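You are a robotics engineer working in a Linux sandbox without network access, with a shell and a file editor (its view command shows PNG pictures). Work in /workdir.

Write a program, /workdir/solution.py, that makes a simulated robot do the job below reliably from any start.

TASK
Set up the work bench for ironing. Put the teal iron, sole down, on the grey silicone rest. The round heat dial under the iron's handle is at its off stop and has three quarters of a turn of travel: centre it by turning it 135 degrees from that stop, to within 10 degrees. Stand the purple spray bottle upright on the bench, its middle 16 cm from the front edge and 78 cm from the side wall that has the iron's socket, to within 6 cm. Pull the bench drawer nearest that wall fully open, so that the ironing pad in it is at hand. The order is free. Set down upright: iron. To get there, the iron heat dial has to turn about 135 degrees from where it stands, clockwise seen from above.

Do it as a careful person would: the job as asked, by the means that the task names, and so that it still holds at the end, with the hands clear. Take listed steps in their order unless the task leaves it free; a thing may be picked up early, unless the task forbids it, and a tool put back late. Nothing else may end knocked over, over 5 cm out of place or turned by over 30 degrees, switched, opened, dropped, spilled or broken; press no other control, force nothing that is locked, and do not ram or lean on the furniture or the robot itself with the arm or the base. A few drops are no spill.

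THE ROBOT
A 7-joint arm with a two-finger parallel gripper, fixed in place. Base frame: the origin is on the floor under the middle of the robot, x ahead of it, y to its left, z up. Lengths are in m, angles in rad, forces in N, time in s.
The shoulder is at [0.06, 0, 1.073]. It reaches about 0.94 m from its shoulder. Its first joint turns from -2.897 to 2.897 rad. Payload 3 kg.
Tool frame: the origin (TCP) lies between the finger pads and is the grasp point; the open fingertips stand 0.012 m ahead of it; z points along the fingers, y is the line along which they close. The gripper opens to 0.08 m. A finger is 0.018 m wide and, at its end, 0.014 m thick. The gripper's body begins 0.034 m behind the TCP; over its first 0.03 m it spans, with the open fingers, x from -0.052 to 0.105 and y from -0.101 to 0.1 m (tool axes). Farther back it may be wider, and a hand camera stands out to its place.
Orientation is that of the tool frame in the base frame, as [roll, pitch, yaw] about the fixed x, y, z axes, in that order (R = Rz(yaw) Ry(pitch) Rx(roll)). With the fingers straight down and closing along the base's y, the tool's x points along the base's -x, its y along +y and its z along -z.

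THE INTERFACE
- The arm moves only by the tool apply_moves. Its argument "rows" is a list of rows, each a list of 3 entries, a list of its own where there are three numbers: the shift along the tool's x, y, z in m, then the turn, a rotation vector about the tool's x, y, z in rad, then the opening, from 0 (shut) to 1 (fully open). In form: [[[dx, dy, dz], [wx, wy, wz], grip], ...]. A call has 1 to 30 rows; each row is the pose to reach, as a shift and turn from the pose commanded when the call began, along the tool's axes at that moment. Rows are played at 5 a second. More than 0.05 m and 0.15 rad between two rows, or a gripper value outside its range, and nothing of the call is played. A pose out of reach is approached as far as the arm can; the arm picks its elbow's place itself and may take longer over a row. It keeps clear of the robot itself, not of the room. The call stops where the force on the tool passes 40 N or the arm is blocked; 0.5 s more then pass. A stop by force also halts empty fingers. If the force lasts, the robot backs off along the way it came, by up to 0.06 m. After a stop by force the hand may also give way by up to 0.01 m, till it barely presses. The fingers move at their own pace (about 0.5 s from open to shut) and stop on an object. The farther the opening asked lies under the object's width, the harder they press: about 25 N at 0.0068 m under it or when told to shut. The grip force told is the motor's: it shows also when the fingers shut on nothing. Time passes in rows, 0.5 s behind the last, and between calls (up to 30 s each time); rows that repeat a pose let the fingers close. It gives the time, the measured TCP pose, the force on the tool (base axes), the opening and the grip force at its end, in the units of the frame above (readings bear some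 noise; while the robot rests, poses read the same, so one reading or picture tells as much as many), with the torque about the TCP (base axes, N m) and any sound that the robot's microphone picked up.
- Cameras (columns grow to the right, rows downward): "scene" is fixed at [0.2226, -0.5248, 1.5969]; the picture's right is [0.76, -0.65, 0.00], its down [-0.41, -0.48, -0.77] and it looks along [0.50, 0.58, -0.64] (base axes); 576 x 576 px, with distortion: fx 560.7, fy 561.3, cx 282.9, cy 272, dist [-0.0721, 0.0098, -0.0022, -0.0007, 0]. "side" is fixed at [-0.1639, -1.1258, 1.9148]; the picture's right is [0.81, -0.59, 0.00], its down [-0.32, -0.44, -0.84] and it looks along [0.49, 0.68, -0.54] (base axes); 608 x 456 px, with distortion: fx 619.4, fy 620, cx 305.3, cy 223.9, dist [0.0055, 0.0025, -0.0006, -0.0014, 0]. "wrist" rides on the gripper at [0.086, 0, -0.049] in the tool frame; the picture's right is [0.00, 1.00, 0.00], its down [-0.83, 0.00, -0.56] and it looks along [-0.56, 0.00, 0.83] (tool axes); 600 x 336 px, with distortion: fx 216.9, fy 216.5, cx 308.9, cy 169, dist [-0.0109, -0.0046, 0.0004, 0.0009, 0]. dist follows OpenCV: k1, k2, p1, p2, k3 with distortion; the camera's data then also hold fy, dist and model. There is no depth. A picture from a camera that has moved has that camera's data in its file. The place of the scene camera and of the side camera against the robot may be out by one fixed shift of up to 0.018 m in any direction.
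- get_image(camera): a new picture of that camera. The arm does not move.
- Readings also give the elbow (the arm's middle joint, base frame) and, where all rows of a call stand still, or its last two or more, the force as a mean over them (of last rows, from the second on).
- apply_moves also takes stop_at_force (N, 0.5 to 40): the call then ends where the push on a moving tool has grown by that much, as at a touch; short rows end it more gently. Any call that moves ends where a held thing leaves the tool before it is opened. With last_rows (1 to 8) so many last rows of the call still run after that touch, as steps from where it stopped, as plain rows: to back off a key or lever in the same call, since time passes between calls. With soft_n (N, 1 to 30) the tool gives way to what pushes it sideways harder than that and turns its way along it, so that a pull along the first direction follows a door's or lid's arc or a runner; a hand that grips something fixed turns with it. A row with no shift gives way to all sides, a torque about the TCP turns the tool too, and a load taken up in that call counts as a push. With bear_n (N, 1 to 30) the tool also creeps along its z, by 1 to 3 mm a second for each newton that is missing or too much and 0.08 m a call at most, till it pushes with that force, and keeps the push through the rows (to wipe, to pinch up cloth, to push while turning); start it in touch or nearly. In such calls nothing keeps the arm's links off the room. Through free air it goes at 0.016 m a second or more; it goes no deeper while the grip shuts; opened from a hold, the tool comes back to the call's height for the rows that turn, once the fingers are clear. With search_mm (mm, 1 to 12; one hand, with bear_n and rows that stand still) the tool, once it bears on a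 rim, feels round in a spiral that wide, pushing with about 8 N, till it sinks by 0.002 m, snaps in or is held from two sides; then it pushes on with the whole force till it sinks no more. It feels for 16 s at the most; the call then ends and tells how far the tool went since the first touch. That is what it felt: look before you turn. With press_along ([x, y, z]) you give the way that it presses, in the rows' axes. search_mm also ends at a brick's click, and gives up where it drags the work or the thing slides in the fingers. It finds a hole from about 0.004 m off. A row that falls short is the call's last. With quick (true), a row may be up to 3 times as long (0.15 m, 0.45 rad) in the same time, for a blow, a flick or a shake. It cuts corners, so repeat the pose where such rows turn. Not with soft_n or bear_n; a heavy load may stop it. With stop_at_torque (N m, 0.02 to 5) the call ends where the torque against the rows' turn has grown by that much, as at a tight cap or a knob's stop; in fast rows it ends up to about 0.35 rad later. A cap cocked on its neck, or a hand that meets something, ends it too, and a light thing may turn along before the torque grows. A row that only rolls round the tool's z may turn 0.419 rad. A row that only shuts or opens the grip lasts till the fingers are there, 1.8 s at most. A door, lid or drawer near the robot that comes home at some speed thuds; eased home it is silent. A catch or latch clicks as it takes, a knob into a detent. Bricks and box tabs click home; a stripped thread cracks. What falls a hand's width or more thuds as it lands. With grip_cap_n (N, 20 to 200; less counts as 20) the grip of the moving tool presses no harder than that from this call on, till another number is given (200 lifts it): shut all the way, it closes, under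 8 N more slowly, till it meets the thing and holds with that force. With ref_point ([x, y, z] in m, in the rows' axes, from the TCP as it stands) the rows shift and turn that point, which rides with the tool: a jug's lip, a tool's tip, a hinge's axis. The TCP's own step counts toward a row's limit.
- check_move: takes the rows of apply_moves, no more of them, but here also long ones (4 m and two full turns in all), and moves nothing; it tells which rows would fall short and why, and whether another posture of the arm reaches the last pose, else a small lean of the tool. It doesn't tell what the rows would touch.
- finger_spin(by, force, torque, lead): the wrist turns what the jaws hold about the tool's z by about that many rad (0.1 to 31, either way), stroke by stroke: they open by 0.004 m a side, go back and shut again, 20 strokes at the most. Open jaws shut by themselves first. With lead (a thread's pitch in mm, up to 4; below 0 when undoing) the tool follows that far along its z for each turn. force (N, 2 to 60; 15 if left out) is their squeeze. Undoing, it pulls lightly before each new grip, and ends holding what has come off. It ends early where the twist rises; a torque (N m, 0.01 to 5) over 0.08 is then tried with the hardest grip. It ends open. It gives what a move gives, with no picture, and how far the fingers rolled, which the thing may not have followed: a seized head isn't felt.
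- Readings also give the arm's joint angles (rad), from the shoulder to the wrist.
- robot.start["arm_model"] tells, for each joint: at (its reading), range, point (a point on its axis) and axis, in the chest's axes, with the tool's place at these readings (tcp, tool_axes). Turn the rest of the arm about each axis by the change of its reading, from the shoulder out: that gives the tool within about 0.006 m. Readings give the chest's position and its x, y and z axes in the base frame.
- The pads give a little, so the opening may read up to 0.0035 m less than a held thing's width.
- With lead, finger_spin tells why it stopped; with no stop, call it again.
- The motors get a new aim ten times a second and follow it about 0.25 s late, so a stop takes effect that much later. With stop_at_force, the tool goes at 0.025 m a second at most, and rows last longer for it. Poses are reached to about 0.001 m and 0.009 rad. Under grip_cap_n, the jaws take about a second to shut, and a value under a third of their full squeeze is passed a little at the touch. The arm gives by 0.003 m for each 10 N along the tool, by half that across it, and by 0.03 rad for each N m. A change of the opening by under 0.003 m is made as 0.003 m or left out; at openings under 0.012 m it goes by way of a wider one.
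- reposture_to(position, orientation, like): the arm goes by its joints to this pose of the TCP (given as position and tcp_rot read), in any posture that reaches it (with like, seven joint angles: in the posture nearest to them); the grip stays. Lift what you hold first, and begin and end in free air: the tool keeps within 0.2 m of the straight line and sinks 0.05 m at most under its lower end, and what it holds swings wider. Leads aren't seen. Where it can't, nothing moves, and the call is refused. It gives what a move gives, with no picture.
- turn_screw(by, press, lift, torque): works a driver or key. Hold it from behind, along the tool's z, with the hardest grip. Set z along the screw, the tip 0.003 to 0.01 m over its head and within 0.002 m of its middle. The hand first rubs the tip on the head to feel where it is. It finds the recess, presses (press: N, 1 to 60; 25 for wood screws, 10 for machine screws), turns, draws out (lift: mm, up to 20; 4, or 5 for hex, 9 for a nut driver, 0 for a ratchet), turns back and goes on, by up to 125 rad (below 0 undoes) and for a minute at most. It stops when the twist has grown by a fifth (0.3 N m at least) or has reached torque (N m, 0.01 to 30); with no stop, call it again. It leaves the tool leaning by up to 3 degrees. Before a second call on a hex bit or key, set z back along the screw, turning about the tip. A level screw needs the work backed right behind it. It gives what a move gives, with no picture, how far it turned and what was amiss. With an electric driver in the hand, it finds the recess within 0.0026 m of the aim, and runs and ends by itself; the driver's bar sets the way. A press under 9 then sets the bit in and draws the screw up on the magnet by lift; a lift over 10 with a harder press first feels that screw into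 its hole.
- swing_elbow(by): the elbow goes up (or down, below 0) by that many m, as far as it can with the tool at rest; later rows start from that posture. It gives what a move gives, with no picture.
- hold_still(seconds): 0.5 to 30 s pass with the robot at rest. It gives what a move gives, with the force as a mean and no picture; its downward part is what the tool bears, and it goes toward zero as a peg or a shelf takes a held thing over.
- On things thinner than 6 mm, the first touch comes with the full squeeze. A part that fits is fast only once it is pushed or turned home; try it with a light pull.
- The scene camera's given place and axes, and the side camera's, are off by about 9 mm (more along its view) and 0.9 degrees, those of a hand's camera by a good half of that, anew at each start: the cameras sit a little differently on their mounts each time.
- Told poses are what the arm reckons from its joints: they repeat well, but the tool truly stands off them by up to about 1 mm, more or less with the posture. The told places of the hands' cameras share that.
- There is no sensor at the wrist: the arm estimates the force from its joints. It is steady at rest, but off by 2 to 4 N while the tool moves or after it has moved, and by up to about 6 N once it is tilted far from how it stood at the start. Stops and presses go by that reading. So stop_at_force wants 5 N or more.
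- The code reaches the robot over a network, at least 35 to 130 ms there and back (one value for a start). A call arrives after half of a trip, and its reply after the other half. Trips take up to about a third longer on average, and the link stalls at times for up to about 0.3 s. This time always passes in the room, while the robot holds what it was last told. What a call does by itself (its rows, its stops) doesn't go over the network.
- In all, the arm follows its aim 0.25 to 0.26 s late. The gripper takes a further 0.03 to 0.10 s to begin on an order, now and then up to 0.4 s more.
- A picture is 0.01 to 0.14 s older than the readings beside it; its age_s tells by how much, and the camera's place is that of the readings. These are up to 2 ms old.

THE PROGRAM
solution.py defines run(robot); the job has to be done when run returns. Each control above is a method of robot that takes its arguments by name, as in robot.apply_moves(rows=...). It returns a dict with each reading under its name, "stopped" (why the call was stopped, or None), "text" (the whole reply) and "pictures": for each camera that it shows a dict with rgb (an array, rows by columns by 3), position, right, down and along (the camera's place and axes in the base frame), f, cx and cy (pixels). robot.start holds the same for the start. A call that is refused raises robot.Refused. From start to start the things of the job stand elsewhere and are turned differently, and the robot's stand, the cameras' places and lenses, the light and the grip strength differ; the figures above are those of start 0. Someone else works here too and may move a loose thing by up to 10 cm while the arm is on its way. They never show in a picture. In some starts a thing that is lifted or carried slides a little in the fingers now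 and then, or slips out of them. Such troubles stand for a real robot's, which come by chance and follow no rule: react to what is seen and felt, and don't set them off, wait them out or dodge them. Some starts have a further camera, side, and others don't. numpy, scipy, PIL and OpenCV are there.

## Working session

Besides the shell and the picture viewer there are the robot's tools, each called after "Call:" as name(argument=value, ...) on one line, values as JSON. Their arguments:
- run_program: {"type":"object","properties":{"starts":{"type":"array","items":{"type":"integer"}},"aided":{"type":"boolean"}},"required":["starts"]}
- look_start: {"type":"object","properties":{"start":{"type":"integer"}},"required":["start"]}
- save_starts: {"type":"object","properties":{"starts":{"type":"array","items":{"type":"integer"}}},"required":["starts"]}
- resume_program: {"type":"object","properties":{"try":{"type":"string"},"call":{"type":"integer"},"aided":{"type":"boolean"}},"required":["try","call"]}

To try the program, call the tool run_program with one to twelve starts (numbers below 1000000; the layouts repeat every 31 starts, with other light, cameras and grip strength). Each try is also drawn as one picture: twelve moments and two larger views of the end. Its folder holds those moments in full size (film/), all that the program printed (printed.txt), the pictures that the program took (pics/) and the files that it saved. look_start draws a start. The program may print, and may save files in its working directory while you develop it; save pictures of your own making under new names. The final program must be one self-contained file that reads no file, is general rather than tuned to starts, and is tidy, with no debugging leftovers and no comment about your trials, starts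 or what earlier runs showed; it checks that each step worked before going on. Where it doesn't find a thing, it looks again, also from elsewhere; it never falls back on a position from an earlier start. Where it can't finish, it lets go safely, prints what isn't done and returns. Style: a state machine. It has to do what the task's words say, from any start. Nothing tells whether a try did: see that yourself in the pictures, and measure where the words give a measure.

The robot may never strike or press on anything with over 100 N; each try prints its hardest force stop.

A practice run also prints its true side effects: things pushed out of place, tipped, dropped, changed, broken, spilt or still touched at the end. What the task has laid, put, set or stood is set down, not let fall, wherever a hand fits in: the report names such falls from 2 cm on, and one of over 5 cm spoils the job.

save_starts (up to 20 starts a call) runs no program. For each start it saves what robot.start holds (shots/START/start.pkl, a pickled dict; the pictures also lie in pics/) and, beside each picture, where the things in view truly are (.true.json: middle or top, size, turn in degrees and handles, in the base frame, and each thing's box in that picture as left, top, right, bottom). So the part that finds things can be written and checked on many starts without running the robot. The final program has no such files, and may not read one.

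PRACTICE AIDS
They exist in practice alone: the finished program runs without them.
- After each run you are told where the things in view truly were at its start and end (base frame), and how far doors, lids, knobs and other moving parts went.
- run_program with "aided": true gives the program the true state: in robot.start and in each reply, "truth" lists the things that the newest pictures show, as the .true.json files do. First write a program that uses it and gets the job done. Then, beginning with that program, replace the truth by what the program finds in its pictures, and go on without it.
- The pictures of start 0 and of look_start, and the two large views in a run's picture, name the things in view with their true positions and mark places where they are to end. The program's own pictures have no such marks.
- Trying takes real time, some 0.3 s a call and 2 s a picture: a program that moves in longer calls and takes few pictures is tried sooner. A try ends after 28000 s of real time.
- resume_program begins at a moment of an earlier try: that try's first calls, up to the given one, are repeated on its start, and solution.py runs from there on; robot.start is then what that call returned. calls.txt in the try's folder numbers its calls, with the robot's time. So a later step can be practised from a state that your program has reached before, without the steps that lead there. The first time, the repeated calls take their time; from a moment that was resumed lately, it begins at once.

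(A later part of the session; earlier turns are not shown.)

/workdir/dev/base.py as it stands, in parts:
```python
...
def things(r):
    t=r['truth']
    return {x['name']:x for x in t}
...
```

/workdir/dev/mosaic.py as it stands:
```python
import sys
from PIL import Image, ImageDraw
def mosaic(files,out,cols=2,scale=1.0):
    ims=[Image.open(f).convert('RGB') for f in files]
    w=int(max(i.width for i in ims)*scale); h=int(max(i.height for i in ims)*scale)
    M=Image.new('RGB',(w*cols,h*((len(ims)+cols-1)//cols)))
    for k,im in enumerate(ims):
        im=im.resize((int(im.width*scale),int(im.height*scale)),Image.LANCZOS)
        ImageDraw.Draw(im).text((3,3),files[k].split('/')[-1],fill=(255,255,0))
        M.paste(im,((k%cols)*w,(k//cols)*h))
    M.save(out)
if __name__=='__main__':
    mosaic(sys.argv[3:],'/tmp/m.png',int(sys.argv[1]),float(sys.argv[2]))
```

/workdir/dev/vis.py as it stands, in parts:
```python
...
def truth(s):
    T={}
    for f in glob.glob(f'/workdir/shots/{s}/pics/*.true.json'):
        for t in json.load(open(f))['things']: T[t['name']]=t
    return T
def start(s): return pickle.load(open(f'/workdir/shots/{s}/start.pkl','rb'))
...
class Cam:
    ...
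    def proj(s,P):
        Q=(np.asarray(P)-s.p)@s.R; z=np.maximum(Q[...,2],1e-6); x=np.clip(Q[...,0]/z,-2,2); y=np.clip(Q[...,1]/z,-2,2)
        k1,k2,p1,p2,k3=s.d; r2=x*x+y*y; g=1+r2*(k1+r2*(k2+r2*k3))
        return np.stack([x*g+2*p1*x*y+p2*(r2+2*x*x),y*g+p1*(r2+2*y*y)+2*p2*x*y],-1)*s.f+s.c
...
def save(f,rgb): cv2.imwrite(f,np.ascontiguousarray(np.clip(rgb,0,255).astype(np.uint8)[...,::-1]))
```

View /tmp/m.png

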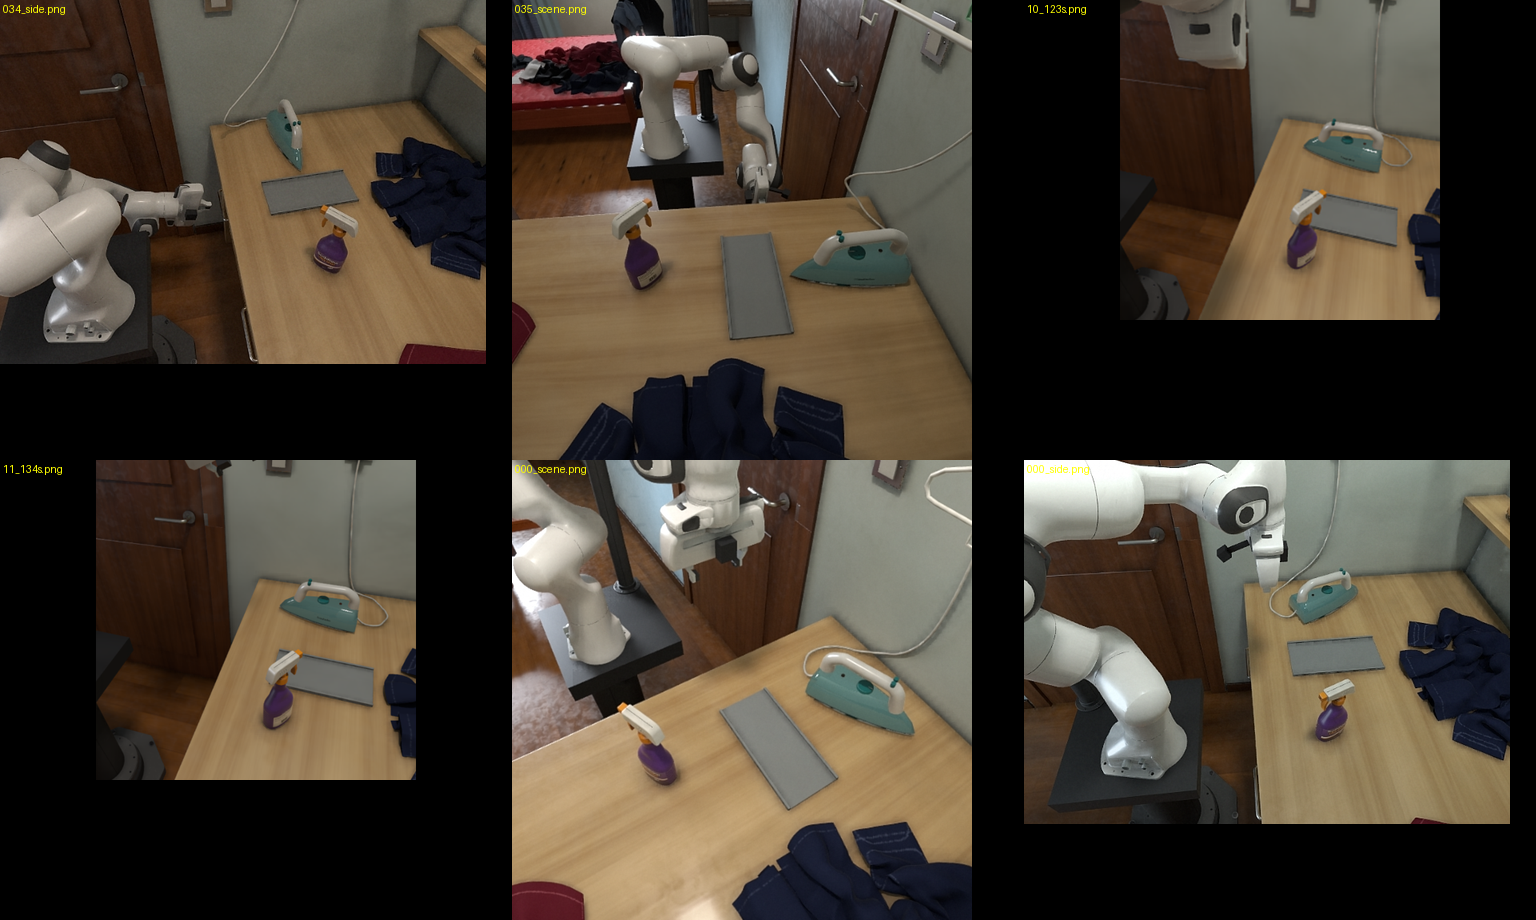

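```bash
cd /workdir; cat > /tmp/ov.py <<'E'
import sys; sys.path.insert(0,'dev')
from vis import *
def box(im,c,a,b,col):
    P=np.array([[x,y,z] for x in (a[0],b[0]) for y in (a[1],b[1]) for z in (a[2],b[2])])
    for i in range(8):
        for k in (1,2,4):
            if not i&k:
                Q=np.linspace(P[i],P[i|k],12); Q=Q[((Q-c.p)@c.R[:,2])>0.1]
                if len(Q)>1: cv2.polylines(im,[np.int32(c.proj(Q))],False,col,1)
out=[]
for s in range(40):
    for n,pic in start(s)['pictures'].items():
        if n=='wrist': continue
        c=Cam(pic); uv=c.proj(np.array([[.165,.225,.74],[.165,-.125,.74],[-.2,.225,.74],[-.2,-.125,.74]])); h,w=c.rgb.shape[:2]
        if ((uv>0)&(uv<[w,h])).all(1).sum()>=3:
            im=(255*(c.rgb/255.)**0.6).astype(np.uint8).copy(); box(im,c,[-.2,-.125,.69],[.165,.225,.74],(255,255,0)); box(im,c,[-.2,.14,.74],[-.14,.2,1.5],(0,255,0)); save(f'/tmp/o{s}{n}.png',im); out.append(f'/tmp/o{s}{n}.png')
print(len(out)); os.system('python3 dev/mosaic.py 3 0.85 '+' '.join(out[:6]))
E
python3 /tmp/ov.py
```

```text
45
```

View /tmp/m.png

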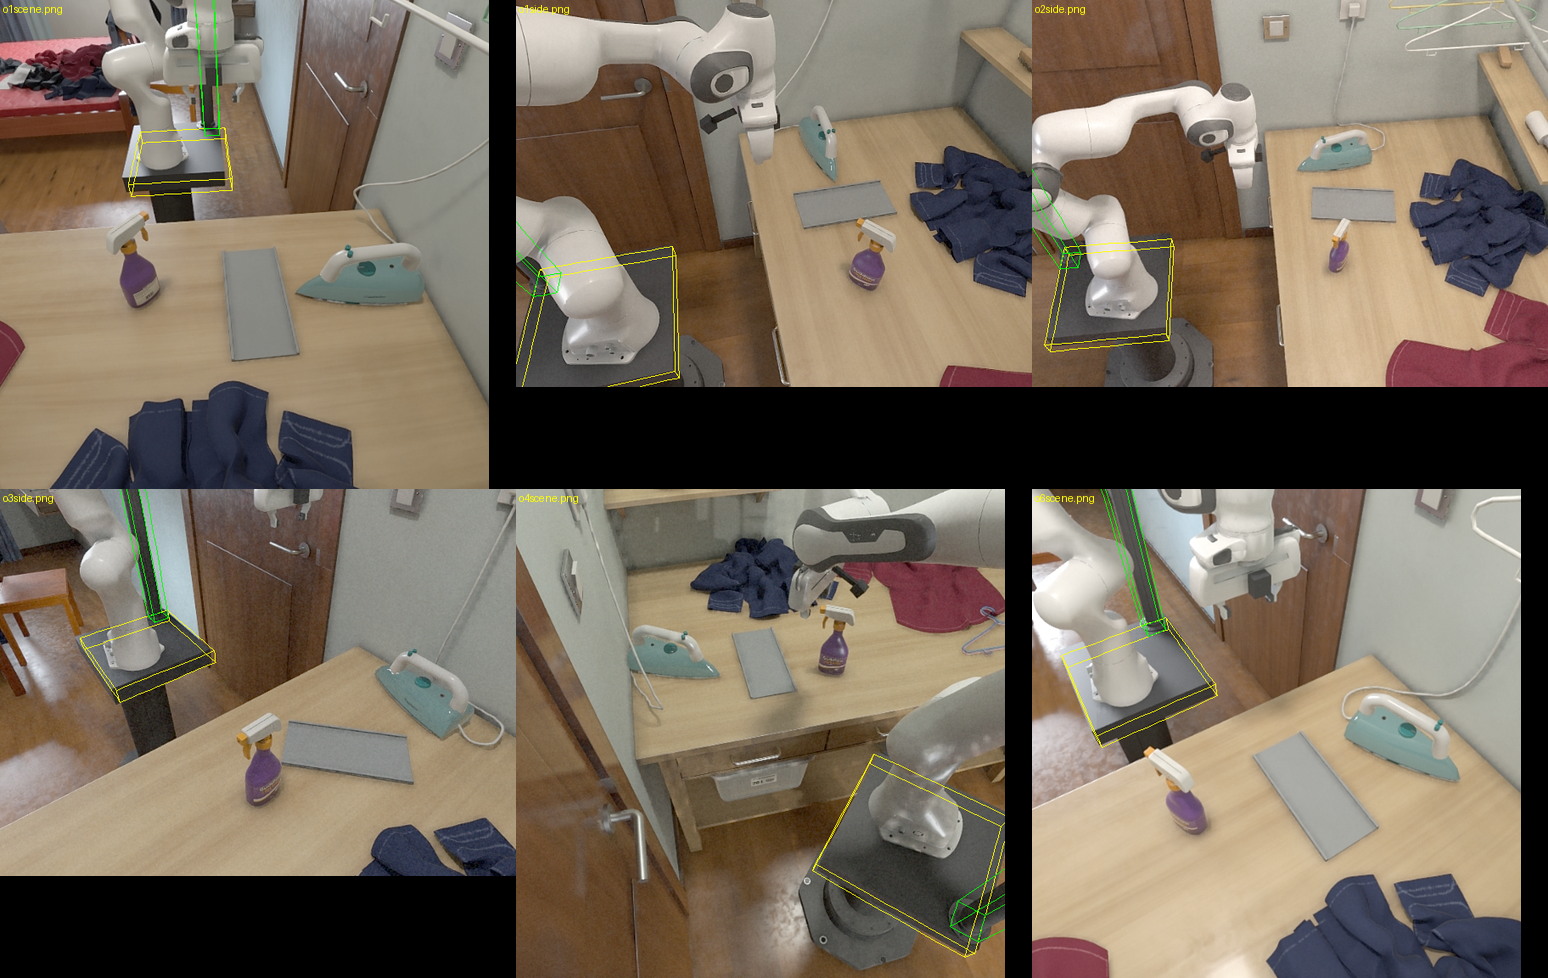

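```bash
cd /workdir; cat > src/10_head.py <<'E'
"""Sets up the work bench for ironing: spray bottle, iron, heat dial and drawer.

Poses are 4x4 matrices in the base frame. The bench's own frame has its origin on the top, in the
corner of front edge and side wall; its x runs into the bench and its y towards that wall.
"""
from collections import namedtuple

import cv2
import numpy as np
from scipy.optimize import least_squares
from scipy.spatial.transform import Rotation

X, Y, Z = range(3)
DEG = np.pi / 180

# What the task asks for.
BOTTLE_SPOT = (0.16, -0.78)
DIAL_GOAL = 135 * DEG

# Sizes of the bench and of the things. A thing's origin lies under its middle, its x points to its nose.
TOP_HEIGHT, TOP_DEPTH, TOP_LENGTH = 0.76, 0.92, 1.56
BAR = (-0.007, -0.327, -0.105)
DRAWER_TRAVEL = 0.33
REST_THICKNESS = 0.006
HANDLE_HEIGHT = 0.128
DIAL, DIAL_RADIUS = (-0.015, 0.0, 0.084), 0.020
HEAD_HEIGHT = 0.208
E
cat > src/20_geom.py <<'E'
# ---------------------------------------------------------------- geometry

def shift(x=0.0, y=0.0, z=0.0):
    """A translation; arrays give a stack of them."""
    xyz = np.stack(np.broadcast_arrays(x, y, z), -1)
    pose = np.tile(np.eye(4), xyz.shape[:-1] + (1, 1))
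    pose[..., :3, 3] = xyz
    return pose


def turn(axis, angle):
    """A rotation about X, Y or Z; an array gives a stack of them."""
    i, j = (axis + 1) % 3, (axis + 2) % 3
    pose = np.tile(np.eye(4), np.shape(angle) + (1, 1))
    pose[..., i, i] = pose[..., j, j] = np.cos(angle)
    pose[..., j, i], pose[..., i, j] = np.sin(angle), -np.sin(angle)
    return pose


def make_pose(position, rotation):
    pose = shift(*position)
    pose[:3, :3] = rotation.as_matrix()
    return pose


def along(position, direction):
    """A pose whose z runs along the direction."""
    x, y, z = direction
    return shift(*position) @ turn(Z, np.arctan2(y, x)) @ turn(Y, np.arctan2(np.hypot(x, y), z))


def place(pose, points):
    return np.asarray(points) @ pose[:3, :3].T + pose[:3, 3]


def heading(pose):
    return np.arctan2(pose[..., 1, 0], pose[..., 0, 0])


def wrap(angle, period=2 * np.pi):
    return (angle + period / 2) % period - period / 2


def between(a, b):
    """Shift and rotation vector that lead from pose a to pose b, in a's axes."""
    step = np.linalg.inv(a) @ b
    return step[:3, 3], Rotation.from_matrix(step[:3, :3]).as_rotvec()


def distance(a, b):
    return np.linalg.norm(a[..., :3, 3] - b[..., :3, 3], axis=-1)


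DOWN = turn(Y, np.pi)

# An obstacle: a box between two corners in a frame, grown by pad all round.
Box = namedtuple('Box', 'pose low high pad')


def rod(pose, a, b, radius):
    span = np.subtract(b, a)
    return Box(pose @ along(a, span), (0, 0, 0), (0, 0, np.linalg.norm(span)), radius)


def slack(centres, radii, boxes):
    """Least gap between spheres (centres: ... x 3 x spheres) and each box (result: ... x boxes)."""
    gaps = []
    for box in boxes:
        back = (shift(*np.add(box.low, box.high) / -2) @ np.linalg.inv(box.pose)).astype(np.float32)
        half = np.float32(np.subtract(box.high, box.low) / 2)[:, None]
        out = np.abs(back[..., :3, :3] @ centres + back[..., :3, 3:]) - half
        depth = np.minimum(out.max(-2), 0)
        gaps.append((np.sqrt((np.maximum(out, 0) ** 2).sum(-2)) + depth - radii).min(-1) - box.pad)
    return np.stack(np.broadcast_arrays(*gaps), -1)
E
cat > src/30_arm.py <<'E'
# ---------------------------------------------------------------- the arm's model and planning

STAND = [Box(np.eye(4), (-0.2, -0.125, 0.69), (0.165, 0.225, 0.74), 0.015),
         Box(np.eye(4), (-0.08, -0.08, 0.0), (0.08, 0.08, 0.69), 0.02),
         rod(np.eye(4), (-0.17, 0.17, 0.74), (-0.17, 0.17, 2.0), 0.07)]
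TRUNK = rod(np.eye(4), (0.06, 0, 0.74), (0.06, 0, 1.1), 0.13)
COMFORT = 0.03

Plan = namedtuple('Plan', 'poses joints choice')


def hand_spheres(opening):
    """Rows of x, y, z and radius that cover the hand, in the tool's frame."""
    spheres = [(0.09, 0, -0.058, 0.024), (0.055, 0, -0.078, 0.015), (0, 0, -0.125, 0.047),
               (-0.042, 0, -0.055, 0.014), (-0.04, 0, -0.08, 0.018), (0, -0.06, -0.13, 0.035)]
    for side in (-1, 1):
        spheres += [(0, side * (opening / 2 + 0.006), 0.003, 0.010), (0, side * (opening / 2 + 0.013), -0.02, 0.013),
                    (0, side * 0.075, -0.092, 0.03), (0, side * 0.03, -0.092, 0.032)]
        spheres += [(side * 0.011, y, -0.045, 0.012) for y in np.linspace(-0.091, 0.091, 9)]
    return np.array(spheres)


class Arm:
    """Kinematics for many postures at once, and the searches built on them."""

    def __init__(self, start):
        model = start['arm_model']
        chest = make_pose(start['chest position'], Rotation.from_matrix(np.transpose(start['chest axes'])))
        frames = [chest @ along(point, axis) for point, axis in zip(model['point'], model['axis'])]
        frames.append(chest @ make_pose(model['tcp'], Rotation.from_matrix(np.transpose(model['tool_axes']))))
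        self.links = [frames[0]] + [np.linalg.inv(a) @ b for a, b in zip(frames, frames[1:])]
        self.zero = np.array(model['at'])
        self.low, self.high = np.transpose(model['range'])
        self.low[3], self.high[3], self.high[5] = 0.6, 2.9, 2.5  # neither stretched out nor folded onto itself
        self.shoulder = frames[1]
        self.random = np.random.default_rng(0)

    def frames(self, joints):
        """The frames of the seven joints and the tool: 8 x ... x 3 x 4."""
        cos, sin = np.cos(joints - self.zero)[..., None], np.sin(joints - self.zero)[..., None]
        frames = np.empty((8,) + joints.shape[:-1] + (3, 4))
        frames[0] = self.links[0][:3]
        for i in range(7):
            frame, c, s = frames[i], cos[..., i, :], sin[..., i, :]
            frame[..., X], frame[..., Y] = c * frame[..., X] + s * frame[..., Y], c * frame[..., Y] - s * frame[..., X]
            frames[i + 1] = (frame.reshape(-1, 4) @ self.links[i + 1]).reshape(frame.shape)
        return frames

    def tool(self, joints):
        return np.vstack([self.frames(joints)[7], (0, 0, 0, 1)])

    def solve(self, goals, joints, steps):
        """Takes the least joint motion towards the goals, as the robot does; gives the joints and the miss."""
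        for step in range(steps + 1):
            frames = self.frames(joints)
            tool, axes = frames[7], frames[:7, ..., Z]
            twist = np.cross(tool[..., :3], goals[..., :3, :3], axis=-2).sum(-1) / 2
            error = np.concatenate([goals[..., :3, 3] - tool[..., 3], twist], -1)
            if step == steps:
                return joints, np.linalg.norm(error, axis=-1) + 3 - (tool[..., :3] * goals[..., :3, :3]).sum((-1, -2))
            jacobian = np.concatenate([np.cross(axes, tool[..., 3] - frames[:7, ..., 3]), axes], -1).transpose(1, 0, 2)
            gram = jacobian.transpose(0, 2, 1) @ jacobian + 1e-4 * np.eye(6)
            move = (jacobian @ np.linalg.solve(gram, error[..., None]))[..., 0]
            move /= np.maximum(1, np.abs(move).max(1, keepdims=True) / 0.5)
            joints = np.clip(joints + move, self.low, self.high)

    def gaps(self, joints, boxes, opening):
        """The arm's gap to each box, to its stand and to its own trunk."""
        frames = self.frames(joints)
        shoulder, elbow, wrist, flange = (frames[i, ..., 3] for i in (1, 3, 5, 6))
        across, tool = frames[5, ..., Z], frames[7]
        limbs = [(elbow, 0.09), (0.35 * shoulder + 0.65 * frames[2, ..., 3], 0.075), (0.7 * elbow + 0.3 * wrist, 0.085),
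                 (0.35 * elbow + 0.65 * wrist, 0.075), (wrist + 0.04 * across, 0.065), (wrist - 0.04 * across, 0.065),
                 (flange - 0.115 * tool[..., Z], 0.055), (flange - 0.06 * tool[..., Z], 0.05)]
        hand = hand_spheres(opening)
        centres = np.concatenate([np.stack([centre for centre, _ in limbs], -1),
                                  tool[..., :3] @ hand[:, :3].T + tool[..., 3:]], -1).astype(np.float32)
        radii = np.float32([radius for _, radius in limbs] + list(hand[:, 3]))
        return np.concatenate([slack(centres, radii, boxes + STAND), slack(centres[..., 4:], radii[4:], [TRUNK])], -1)

    def search(self, task, bounds, now, opening, tries=1200):
        """Finds the best choice within the bounds, with the postures for it; None if nothing fits.

        task turns choices (one column each) into tool paths, the boxes in their way, the gaps of
        what is carried, and a cost.
        """
        low, high = np.transpose(bounds)
        choices = self.random.uniform(low, high, (tries, len(low)))
        seeds = self.random.uniform((-1, -0.6, -1.3, 1.0, -2, 0.5, -3.3), (1.8, 1.3, 1.3, 2.5, 2, 1.8, 1.7), (tries, 7))
        seeds[:tries // 5] = now
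        best, best_cost = None, np.inf
        for spread in (0.12, 0.07, 0.04, 0.02, 0):
            poses = task(*choices.T[..., None])[0]
            joints, miss = self.solve(poses[:, 0], seeds, 16)
            keep = np.argsort(np.maximum(miss, 1e-3), kind='stable')[:tries // 2]
            choices, path, miss = choices[keep], [joints[keep]], miss[keep]
            poses, boxes, load_gaps, cost = task(*choices.T[..., None])
            for k in range(1, poses.shape[1]):
                joints, error = self.solve(poses[:, k], path[-1], 3)
                path.append(joints)
                miss = np.maximum(miss, error)
            path = np.stack(path, 1)
            gaps = np.c_[self.gaps(path, boxes, opening).min(1), load_gaps]
            margin = np.minimum(path - self.low, self.high - path).min(1)
            fault = np.maximum(miss - 0.002, 0) + np.maximum(-gaps, 0).sum(1) + np.maximum(0.03 - margin, 0).sum(1) / 5
            cost = (cost.ravel() + 10 * (fault > 0) + 300 * fault + (np.maximum(1 - gaps / COMFORT, 0) ** 2).sum(1)
                    + 2 * (np.maximum(1 - margin / 0.35, 0) ** 2).sum(1) + 0.1 * np.linalg.norm(path[:, 0] - now, axis=1)
                    + 0.3 * (np.diff(path, axis=1) ** 2).sum((1, 2)))
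            order = np.argsort(cost)
            first = order[0]
            if fault[first] == 0 and cost[first] < best_cost:
                best, best_cost = Plan(poses[first], path[first], choices[first]), cost[first]
            parents = np.resize(order[:max(4, int(spread * 300))], tries // 6)
            noise = self.random.normal(0, spread, (len(parents), len(low) + 7))
            choices = np.clip(choices[parents] + noise[:, 7:] * (high - low), low, high)
            seeds = path[parents, 0] + 3 * noise[:, :7]
        return best

    def route(self, start, goal, boxes, opening):
        """Postures that lead from start to goal, straight in the joints and clear of the boxes; or None."""
        ends = self.gaps(np.array([start, goal]), boxes, opening)
        steps = np.linspace(0, 1, 16)[:, None]
        for spread, count in ((0, 1), (0.3, 60), (0.6, 150), (1.0, 300), (1.0, 300)):
            stops = np.tile(np.linspace(start, goal, 4), (count, 1, 1))
            detour = self.random.normal(0, spread, (count, 1, 7)) + self.random.normal(0, spread / 2, (count, 2, 7))
            stops[:, 1:3] = np.clip(stops[:, 1:3] + detour, self.low + 0.1, self.high - 0.1)
            path = (stops[:, :-1, None] + steps * np.diff(stops, axis=1)[:, :, None]).reshape(count, -1, 7)
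            # Where an end is tight, the gap asked for grows with the way from it.
            wanted = np.minimum.reduce([np.minimum(end + 0.02 * np.linalg.norm(path - q, axis=-1, keepdims=True) - 0.003, 0.02)
                                        for end, q in zip(ends, (start, goal))])
            clear = (self.gaps(path, boxes, opening) >= wanted).all((1, 2))
            if clear.any():
                length = np.linalg.norm(np.diff(stops, axis=1), axis=-1).sum(1)
                return [goal] if spread == 0 else list(stops[np.argmin(np.where(clear, length, np.inf)), 1:])
        return None
E
cat > src/40_scene.py <<'E'
# ---------------------------------------------------------------- the scene and the moves in it

def iron_boxes(pose):
    handle = [(-0.118, 0, 0.07), (-0.118, 0, 0.105), (-0.085, 0, 0.131), (0.045, 0, 0.126), (0.078, 0, 0.06)]
    return [Box(pose, (-0.135, -0.05, 0), (0.06, 0.05, 0.03), 0.005), Box(pose, (-0.135, -0.022, 0), (0.11, 0.022, 0.064), 0.005),
            rod(pose, (0.046, -0.008, 0.143), (0.046, 0.008, 0.143), 0.008)] + [
        rod(pose, a, b, 0.017) for a, b in zip(handle, handle[1:])]


def bottle_boxes(pose):
    return [rod(pose, (0, 0, 0), (0, 0, 0.12), 0.05), Box(pose, (-0.06, -0.012, 0.15), (0.06, 0.012, 0.222), 0.004)]


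def rest_box(pose):
    return Box(pose, (-0.148, -0.07, 0), (0.148, 0.07, 0.012), 0.005)


def drawer_box(bench, pulled):
    return Box(bench @ shift(-pulled), (BAR[X] + 0.03, BAR[Y] - 0.2, -0.19), (0.4, BAR[Y] + 0.2, -0.06), 0.0)


def outline_gaps(poses, outline, boxes):
    """Least gap of a carried thing (outline: its points) to each box, over each of its paths."""
    return slack(poses[..., :3, :3] @ np.transpose(outline) + poses[..., :3, 3:], 0, boxes).min(1)


def ramp(*values):
    return np.array(values, float)


IRON_OUTLINE = [(x, side * y, 0.02) for x, y in ((0.14, 0), (0.06, 0.036), (-0.04, 0.055), (-0.14, 0.057)) for side in (-1, 1)]
IRON_LIFT, BOTTLE_LIFT = 0.035, 0.018


class Scene:
    """Where things are believed to be. Its tasks describe moves for Arm.search."""

    def __init__(self):
        self.poses = {}
        self.pulled = 0.0

    def wall(self):
        return Box(self.poses['bench'], (-3, 0, -1), (3, 1, 2), 0.02)

    def laundry(self):
        return Box(self.poses['bench'], (0.52, -TOP_LENGTH, 0), (TOP_DEPTH, -0.2, 0.08), 0.0)

    def boxes(self, but=None):
        """All that the arm has to keep clear of."""
        bench = self.poses['bench']
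        boxes = [self.wall(), self.laundry(),
                 Box(bench, (0, -TOP_LENGTH, -0.04), (TOP_DEPTH, 0, 0), 0.006),
                 Box(bench, (0.025, -TOP_LENGTH, -TOP_HEIGHT), (TOP_DEPTH, 0, -0.04), 0.0),
                 Box(bench, (-0.5, -0.07, 0.18), (-0.28, 0, 0.3), 0.015),  # the door's handle
                 Box(bench, (0.0, -0.03, 0.42), (0.4, 0, 0.62), 0.02),  # light switch and socket
                 Box(bench, (0.38, -TOP_LENGTH, 0.56), (TOP_DEPTH, 0, 1.5), 0.0)]  # the hangers on their rail
        if but != 'drawer':
            boxes.append(drawer_box(bench, self.pulled))
        for name, shape in (('iron', iron_boxes), ('bottle', bottle_boxes)):
            if name in self.poses and name != but:
                boxes += shape(self.poses[name])
        return boxes

    def carry_bottle(self):
        """Down onto the spray head, across to the bottle's spot, and up again."""
        start, goal = self.poses['bottle'], self.poses['bench'] @ shift(*BOTTLE_SPOT)
        way = goal[:3, 3] - start[:3, 3]
        share = ramp(0, 0, 0, 0.25, 0.5, 0.75, 1, 1, 1)
        lift = BOTTLE_LIFT * ramp(0, 0, 1, 1, 1, 1, 1, 0, 0)
        back = 0.07 * ramp(1, 0, 0, 0, 0, 0, 0, 0, 1)
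        others = iron_boxes(self.poses['iron'])[:2] + [self.wall()]

        def task(flip, roll, pitch, spin):
            bottle = shift(way[X] * share, way[Y] * share, lift) @ start @ turn(Z, spin * share)
            grasp = shift(z=HEAD_HEIGHT) @ turn(Z, np.pi * np.floor(flip)) @ turn(X, roll) @ turn(Y, pitch) @ DOWN
            return (bottle @ grasp @ shift(z=-back), self.boxes('bottle') + bottle_boxes(bottle),
                    outline_gaps(bottle, [(0, 0, 0.05)], others) - 0.04, 20 * roll ** 2 + 3 * pitch ** 2 + 0.3 * spin ** 2)
        return task, [(0, 1.99), (-0.15, 0.15), (-0.5, 0.5), (-1.5, 1.5)]

    def carry_iron(self, direct):
        """Takes the iron to the rest, or else to a free spot from where that is easier."""
        start, rest, bench = self.poses['iron'], self.poses['rest'], self.poses['bench']
        share = np.r_[0, 0, np.linspace(0, 1, 9), 1, 1]
        lift = IRON_LIFT * np.r_[0, 0, np.ones(9), 0, 0]
        back = 0.07 * np.r_[1, np.zeros(11), 1]
        askew = wrap(heading(rest) - heading(start), np.pi)
        others = [self.wall()._replace(pad=0.005), self.laundry()] + bottle_boxes(self.poses['bottle'])[:1]

        def carry(goal, spin, flip, roll, pitch, grip_at, delay):
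            way = goal[..., :3, 3] - start[:3, 3]
            iron = (shift(way[..., X] * share, way[..., Y] * share, way[..., Z] * share + lift) @ start
                    @ turn(Z, spin * np.clip((share - delay) / (1 - delay), 0, 1)))
            grasp = shift(grip_at, 0, HANDLE_HEIGHT) @ turn(X, roll) @ turn(Y, pitch) @ turn(Z, np.pi * np.floor(flip)) @ DOWN
            cost = 1.5 * roll ** 2 + 3 * pitch ** 2 + 0.25 * spin ** 2 + 2000 * (grip_at + 0.02) ** 2
            return iron, iron @ grasp @ shift(z=-back), outline_gaps(iron[:, 3:], IRON_OUTLINE, others), cost

        def onto_rest(half_turns, *grip):
            iron, tool, gaps, cost = carry(rest @ shift(z=REST_THICKNESS), askew + np.pi * np.round(half_turns), *grip)
            return tool, self.boxes('iron') + iron_boxes(iron), gaps, cost

        def nearer(x, y, spin, *grip):
            goal = bench @ shift(x, y)
            iron, tool, gaps, cost = carry(goal, spin, *grip)
            edge = Box(bench, (-1, -2, -1), (0, 0, 1), 0.0)
            gaps = np.c_[gaps, outline_gaps(iron[:, -1:], IRON_OUTLINE, [rest_box(rest), edge])]
            cost = cost + 2 * wrap(askew - spin, np.pi) ** 2 + 10 * np.linalg.norm(goal[..., :2, 3], axis=-1)
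            return tool, self.boxes('iron') + iron_boxes(iron), gaps, cost

        grip = [(0, 1.99), (-0.9, 0.9), (-0.6, 0.6), (-0.045, 0.005), (0, 0.5)]
        return (onto_rest, [(-1.2, 1.2)] + grip) if direct else (nearer, [(0.08, 0.35), (-0.4, -0.12), (-1.6, 1.6)] + grip)

    def stroke_dial(self):
        """Shut fingertips come in under the handle, lean on the dial's rim and roll it along."""
        iron = self.poses['iron']
        back, sideways = ramp(0.07, 0.012, 0.012, 0.012), ramp(0, 0, -0.014, 0.014)

        def task(side, flip, slope, swing, lean):
            facing = iron @ shift(*DIAL) @ turn(Z, np.pi * (np.floor(side) - 0.5) + swing) @ shift(-DIAL_RADIUS)
            tool = (facing @ turn(Y, np.pi / 2 + slope) @ turn(X, lean) @ turn(Z, np.pi * np.floor(flip))
                    @ shift(y=sideways, z=-0.012 - back))
            cost = 20 * (slope - 50 * DEG) ** 2 + 8 * swing ** 2 + 20 * lean ** 2 + 0.5 * np.floor(flip)
            return tool, self.boxes(), np.zeros((len(side), 0)), cost
        return task, [(0, 1.99), (0, 1.99), (42 * DEG, 58 * DEG), (-0.5, 0.5), (-0.35, 0.35)]

    def pull_drawer(self, until):
        """Pinches the bar and draws it out; the hand pivots on the bar on the way."""
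        bench = self.poses['bench']
        share = np.r_[0, np.linspace(0, 1, 9), 1]
        back = 0.06 * np.r_[1, np.zeros(9), 1]
        pulled = self.pulled + (until - self.pulled) * share

        def task(flip, slope, swing, last_slope, last_swing, off_middle):
            tool = (bench @ shift(BAR[X] - pulled, BAR[Y] + off_middle, BAR[Z])
                    @ turn(Y, slope + (last_slope - slope) * share) @ turn(Z, swing + (last_swing - swing) * share)
                    @ turn(Y, np.pi / 2) @ turn(Z, np.pi * (np.floor(flip) - 0.5)) @ shift(z=-back))
            cost = (3 * (last_slope - slope) ** 2 + 3 * (last_swing - swing) ** 2 + swing ** 2 + last_swing ** 2
                    + 0.5 * last_slope ** 2 + 500 * off_middle ** 2)
            return tool, self.boxes('drawer') + [drawer_box(bench, pulled)], np.zeros((len(flip), 0)), cost
        return task, [(0, 1.99), (-0.2, 0.8), (-0.8, 0.8), (-0.2, 0.8), (-0.8, 0.8), (-0.025, 0.025)]
E
cat > dev/lib.py <<'E'
"""loads src parts into one namespace"""
import glob as _g, sys as _s
_s.path.insert(0,'/workdir/dev')
import vis as V
for _f in sorted(_g.glob('/workdir/src/*.py')): exec(compile(open(_f).read(),_f,'exec'))
np.set_printoptions(precision=3,suppress=True,linewidth=200)
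def true_poses(T):
    P={}
    if 'work bench' in T:
        b=T['work bench']; P['bench']=shift(*b['top'])@turn(Z,(b['yaw']-90)*DEG)@shift(-0.46,0.78)
    for n,k,off in (('iron','iron',0),('rest','silicone iron rest',0),('bottle','small spray bottle',-0.010)):
        if k in T:
            t=T[k]; P[n]=shift(*t['centre'][:2],t['foot_top_z'][0])@turn(Z,(t['yaw']+(180 if n!='rest' else 90))*DEG)@shift(off)
    return P
E
cat > dev/feas.py <<'E'
from lib import *
import time,sys
for s in (map(int,sys.argv[1:]) if len(sys.argv)>1 else range(31)):
    st=V.start(s); A=Arm(st); S=Scene(); S.poses=true_poses(V.truth(s)); now=np.array(st['joint angles']); t=time.time()
    def show(n,p,op):
        if p is None: print('  ',n,'NONE'); return
        m=np.minimum(p.joints-A.low,A.high-p.joints).min(0)
        print('  ',n,p.choice.round(2),'margin %.2f j%d'%(m.min(),m.argmin()+1),'q',p.joints[1].round(1),p.joints[-2].round(1))
    print(s)
    p=A.search(*S.carry_bottle(),now,0.07); show('bot',p,0.07); S.poses['bottle']=S.poses['bench']@shift(*BOTTLE_SPOT)
    p=A.search(*S.carry_iron(True),now,0.07); show('iron',p,0.07)
    if p is None: p=A.search(*S.carry_iron(False),now,0.07); show('iron2',p,0.07)
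    S.poses['iron']=S.poses['rest']@shift(z=0.006)
    p=A.search(*S.stroke_dial(),now,0.0); show('dial',p,0)
    p=A.search(*S.pull_drawer(0.34),now,0.035); show('drawer',p,0)
    print('   t %.1f'%(time.time()-t))
E
cd dev; python3 feas.py 0 1 6 7
```

```text
0
   bot [ 0.94  0.03 -0.07 -0.05] margin 0.34 j4 q [-0.2  0.9 -0.1  1.   0.   1.2  0.5] [-0.4  0.9 -0.1  1.   0.1  1.2  0.4]
   iron [ 0.2   0.52  0.57 -0.11 -0.03  0.27] margin 0.27 j4 q [0.1 1.2 0.3 0.9 0.1 0.6 0.7] [-0.3  1.2  0.5  0.9  0.1  1.1 -0.1]
   dial [ 0.56  0.07  0.77 -0.23  0.22] margin 0.23 j4 q [-0.4  1.2  0.6  1.   0.3  0.8 -1.7] [-0.4  1.3  0.6  0.8  0.3  0.8 -1.7]
   drawer NONE
   t 1.4
1
   bot [ 1.92  0.01  0.   -0.05] margin 0.66 j4 q [ 0.1  0.3 -0.2  2.   0.1  0.9  0.7] [ 0.   0.1 -0.3  2.2  0.   0.8  0.6]
   iron [ 0.28  1.99  0.18 -0.05 -0.02  0.  ] margin 0.33 j4 q [ 0.7  1.   0.1  0.9 -0.2  1.1 -0.8] [ 0.6  0.7 -0.2  1.4  0.   1.1  0.4]
   dial [0.3  0.01 0.86 0.01 0.  ] margin 1.00 j2 q [-0.1  0.7  0.3  1.7  0.7  0.8 -2. ] [-0.1  0.7  0.3  1.7  0.7  0.8 -1.9]
   drawer [ 1.58  0.02 -0.16 -0.02 -0.16  0.  ] margin 0.36 j2 q [ 1.1  1.1  0.1  2.  -1.8  1.6 -1.6] [ 1.5  1.3  0.5  1.9 -1.3  2.  -1.4]
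   t 1.4
6
   bot [ 1.87  0.   -0.    0.02] margin 0.34 j4 q [ 0.3 -0.1 -0.3  2.5 -0.   0.8 -0.4] [ 0.2 -0.2 -0.5  2.6 -0.1  0.8 -0.6]
   iron [ 0.07  0.29  0.02  0.01 -0.02  0.04] margin 0.70 j4 q [0.7 0.8 0.  1.3 0.  1.  0.4] [ 0.6  0.3 -0.1  2.1  0.1  0.7  0.4]
   dial [0.62 0.08 0.86 0.02 0.01] margin 0.77 j4 q [ 0.1  0.4  0.1  2.1  1.   0.7 -2.2] [ 0.1  0.5  0.1  2.   1.   0.8 -2.2]
   drawer [ 1.99  0.05 -0.22  0.19 -0.17 -0.  ] margin 0.36 j2 q [ 1.1  1.1  0.3  2.1 -1.7  1.8 -1.5] [ 1.5  1.3  0.7  1.9 -1.3  2.  -1.4]
   t 1.4
7
   bot [ 1.52 -0.04 -0.08 -0.17] margin 0.34 j4 q [-0.2  0.8  0.1  1.2 -0.   1.1 -0.8] [-0.4  0.9  0.   1.   0.   1.2 -1. ]
   iron [-1.15  0.02 -0.54 -0.15 -0.03  0.05] margin 0.28 j4 q [ 0.2  1.2  0.2  0.9  0.1  0.6 -1.8] [ 0.5  1.2 -0.8  0.9  0.2  1.1  0.1]
   dial [ 0.89  0.07  0.79 -0.24  0.2 ] margin 0.22 j4 q [-0.5  1.3  0.8  1.   0.1  0.8 -1.6] [-0.4  1.3  0.8  0.8  0.1  0.8 -1.6]
   drawer NONE
   t 1.4
```

```bash
cd /workdir/dev; python3 feas.py > /tmp/feas.txt; grep -v "bot \|  t " /tmp/feas.txt | cut -c1-75 | paste -s | sed 's/\t\([0-9]\)/\n\1/g' | sed 's/ q .[^\t]*//g; s/margin/m/g; s/  */ /g'
```

```text
0	 iron [ 0.2 0.52 0.57 -0.11 -0.03 0.27] m 0.27 j4	 dial [ 0.56 0.07 0.77 -0.23 0.22] m 0.23 j4	 drawer NONE
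1	 iron [ 0.28 1.99 0.18 -0.05 -0.02 0. ] m 0.33 j4	 dial [0.3 0.01 0.86 0.01 0. ] m 1.00 j2	 drawer [ 1.58 0.02 -0.16 -0.02 -0.16 0. ] m 0.36 j2
2	 iron [-0.26 1.01 -0.28 0.24 -0.01 0.21] m 0.29 j4	 dial [ 1.45 0.76 0.86 -0.01 -0.01] m 0.77 j4	 drawer [ 1.38 -0.02 -0.15 0. -0.16 0. ] m 0.51 j2
3	 iron [ 0.41 1.61 -0.6 0.16 -0.01 0.01] m 0.35 j4	 dial [0.01 0.36 0.86 0.01 0.01] m 0.51 j7	 drawer [ 1.33 -0. -0.38 -0.01 -0.35 0.01] m 0.52 j2
4	 iron [-0.13 1.54 0.04 0. -0.01 0.07] m 0.55 j4	 dial [0.45 0.3 0.84 0.02 0. ] m 0.82 j4	 drawer [ 1.34 -0.01 -0.38 -0.02 -0.32 0.01] m 0.46 j2
5	 iron [ 0.05 0.62 -0.23 -0.16 -0.03 0.36] m 0.31 j4	 dial [0.58 0.53 0.85 0.02 0. ] m 0.84 j4	 drawer [1.19 0.01 0.06 0.02 0. 0. ] m 0.51 j2
6	 iron [ 0.07 0.29 0.02 0.01 -0.02 0.04] m 0.70 j4	 dial [0.62 0.08 0.86 0.02 0.01] m 0.77 j4	 drawer [ 1.99 0.05 -0.22 0.19 -0.17 -0. ] m 0.36 j2
7	 iron [-1.15 0.02 -0.54 -0.15 -0.03 0.05] m 0.28 j4	 dial [ 0.89 0.07 0.79 -0.24 0.2 ] m 0.22 j4	 drawer NONE
8	 iron [ 0.11 1.08 -0.41 0.19 -0.01 0.11] m 0.30 j4	 dial [ 1.57 0.22 0.86 -0.01 -0. ] m 0.62 j4	 drawer [ 1.47 -0.01 -0.13 -0.02 -0.14 0.01] m 0.51 j2
9	 iron [-0.11 0.1 0.17 -0. -0.03 0.28] m 0.36 j4	 dial [ 1.94 0.6 0.85 -0.01 -0. ] m 0.73 j4	 drawer [ 0.2 0.05 -0.06 0.1 -0.05 0. ] m 0.30 j2
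10	 iron [ 0.03 1.83 0.01 0.21 -0.01 0.08] m 0.32 j4	 dial [ 1.84 0.93 0.85 -0.01 -0. ] m 1.04 j2	 drawer [ 1.99 -0.02 -0.38 -0.02 -0.34 0.01] m 0.38 j2
11	 iron [ 0.07 0.71 -0.11 0.05 -0.02 0.25] m 0.34 j4	 dial [ 1.26 0.74 0.86 -0.02 -0.01] m 0.35 j6	 drawer [ 1.67 -0.01 -0.18 -0.01 -0.33 0.01] m 0.34 j2
12	 iron [-0.3 1.62 -0.11 -0.03 -0.02 0.23] m 0.33 j4	 dial [ 1.51 0.31 0.86 -0.02 -0. ] m 0.35 j6	 drawer [ 1.39 -0.01 -0.19 0.01 -0.17 0.01] m 0.48 j2
13	 iron [ 0.24 0.87 0.44 -0.03 -0.03 0.24] m 0.34 j4	 dial [0.81 0.4 0.86 0.02 0. ] m 1.01 j2	 drawer [ 1.2 0. 0.04 0.01 -0. -0. ] m 0.46 j2
14	 iron [ 0.06 0.33 -0. 0.04 -0.02 0.44] m 0.80 j4	 dial [0.24 0.39 0.85 0.02 0.01] m 0.68 j4	 drawer [ 1.68 -0. -0.17 -0.01 -0.18 0. ] m 0.39 j2
15	 iron [ 0.33 0.36 -0.05 0.01 -0.02 0.2 ] m 0.45 j4	 dial [ 0.01 0.52 0.86 0.01 -0. ] m 1.03 j4	 drawer [ 1.39 -0.01 -0.19 0.01 -0.17 0.01] m 0.48 j2
16	 iron [ 0.35 0.12 -0.14 0.01 -0.02 0.04] m 0.37 j4	 dial [0.12 0. 0.86 0.01 0.01] m 0.65 j4	 drawer NONE
17	 iron [ 0.11 1.81 -0.27 0.14 -0.01 0.47] m 0.32 j4	 dial [ 0.45 0.52 0.87 -0. 0.02] m 0.33 j4	 drawer [ 0.74 -0.07 -0.53 -0.07 -0.6 0. ] m 0.36 j7
18	 iron [-1.06 1.92 0.51 0.17 -0.01 0.27] m 0.30 j4	 dial [0.39 0.18 0.86 0.01 0. ] m 0.60 j2	 drawer [ 0.57 0. 0.01 0.02 0.03 -0. ] m 0.44 j2
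19	 iron [-0.25 0.37 0.62 -0.12 -0.03 0.3 ] m 0.26 j4	 dial [0.35 0.49 0.85 0.03 0.01] m 0.66 j4	 drawer [ 1.88 -0.01 -0.36 0.02 -0.31 0.01] m 0.49 j2
20	 iron [-0.41 0.71 0.5 -0.1 -0.03 0.39] m 0.31 j4	 dial [0.18 0.83 0.84 0.02 0. ] m 0.36 j7	 drawer [ 0.08 0.11 -0.1 0.14 -0.02 -0. ] m 0.35 j2
21	 iron [-0.15 1.77 -0.25 0.56 -0.01 0. ] m 0.19 j4	 dial [0.86 0. 0.85 0.01 0. ] m 0.87 j6	 drawer [ 0.05 -0.03 0.23 0.07 0.25 0. ] m 0.29 j2
22	 iron [ 0.04 0.74 -0.05 0.01 -0.02 0. ] m 0.42 j4	 dial [ 1.28 0. 0.85 -0. -0. ] m 0.80 j4	 drawer [ 1.9 0.03 0.05 0.15 0.1 -0.01] m 0.34 j2
23	 iron [-0.14 0.73 0.13 0.02 -0.02 0.08] m 0.38 j4	 dial [0.45 0.3 0.87 0.01 0. ] m 0.86 j4	 drawer [ 0.02 0.05 -0.03 0.1 0.05 0. ] m 0.30 j2
24	 iron [ 0.17 1.49 0.17 0.29 -0.01 0.05] m 0.32 j4	 dial [ 1.2 0.73 0.86 0.04 -0.05] m 0.31 j4	 drawer NONE
25	 iron [-0.45 0.63 0.18 -0.01 -0.02 0.48] m 0.35 j4	 dial [ 1.56 0.56 0.86 -0.01 -0. ] m 0.96 j4	 drawer [1.19 0.01 0.06 0.02 0. 0. ] m 0.33 j2
26	 iron [-0.32 0.61 -0.14 0.02 -0.02 0.01] m 0.43 j4	 dial [0.07 0.02 0.86 0.01 0. ] m 0.97 j2	 drawer [ 1.44 0.01 -0.19 -0.02 -0.17 0.01] m 0.46 j2
27	 iron [-0.11 0.34 -0.27 -0.3 -0.04 0.2 ] m 0.24 j4	 dial [ 0.28 0.15 0.85 -0. 0.01] m 0.34 j4	 drawer [ 1.57 -0.06 -0.23 -0.06 -0.31 0.01] m 0.48 j2
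28	 iron [-0.33 0.89 -0.31 -0.07 -0.03 0.03] m 0.31 j4	 dial [ 0.01 0.08 0.82 -0.15 0.13] m 0.27 j4	 drawer [ 1.05 0.12 -0.32 0.46 -0.56 0.01] m 0.38 j4
29	 iron [ 0.38 1.44 -0.65 -0.07 -0.02 0. ] m 0.62 j4	 dial [0.34 0. 0.87 0.01 0.01] m 0.61 j1	 drawer [ 0.88 0.01 -0.21 0.08 -0.29 0.02] m 0.30 j2
30	 iron [-0.15 0.97 -0.04 -0.12 -0.03 0. ] m 0.34 j4	 dial [0. 0. 0.86 0.02 0.01] m 0.95 j4	 drawer [ 0.16 -0. -0.18 0.04 -0.11 0. ] m 0.37 j2
```

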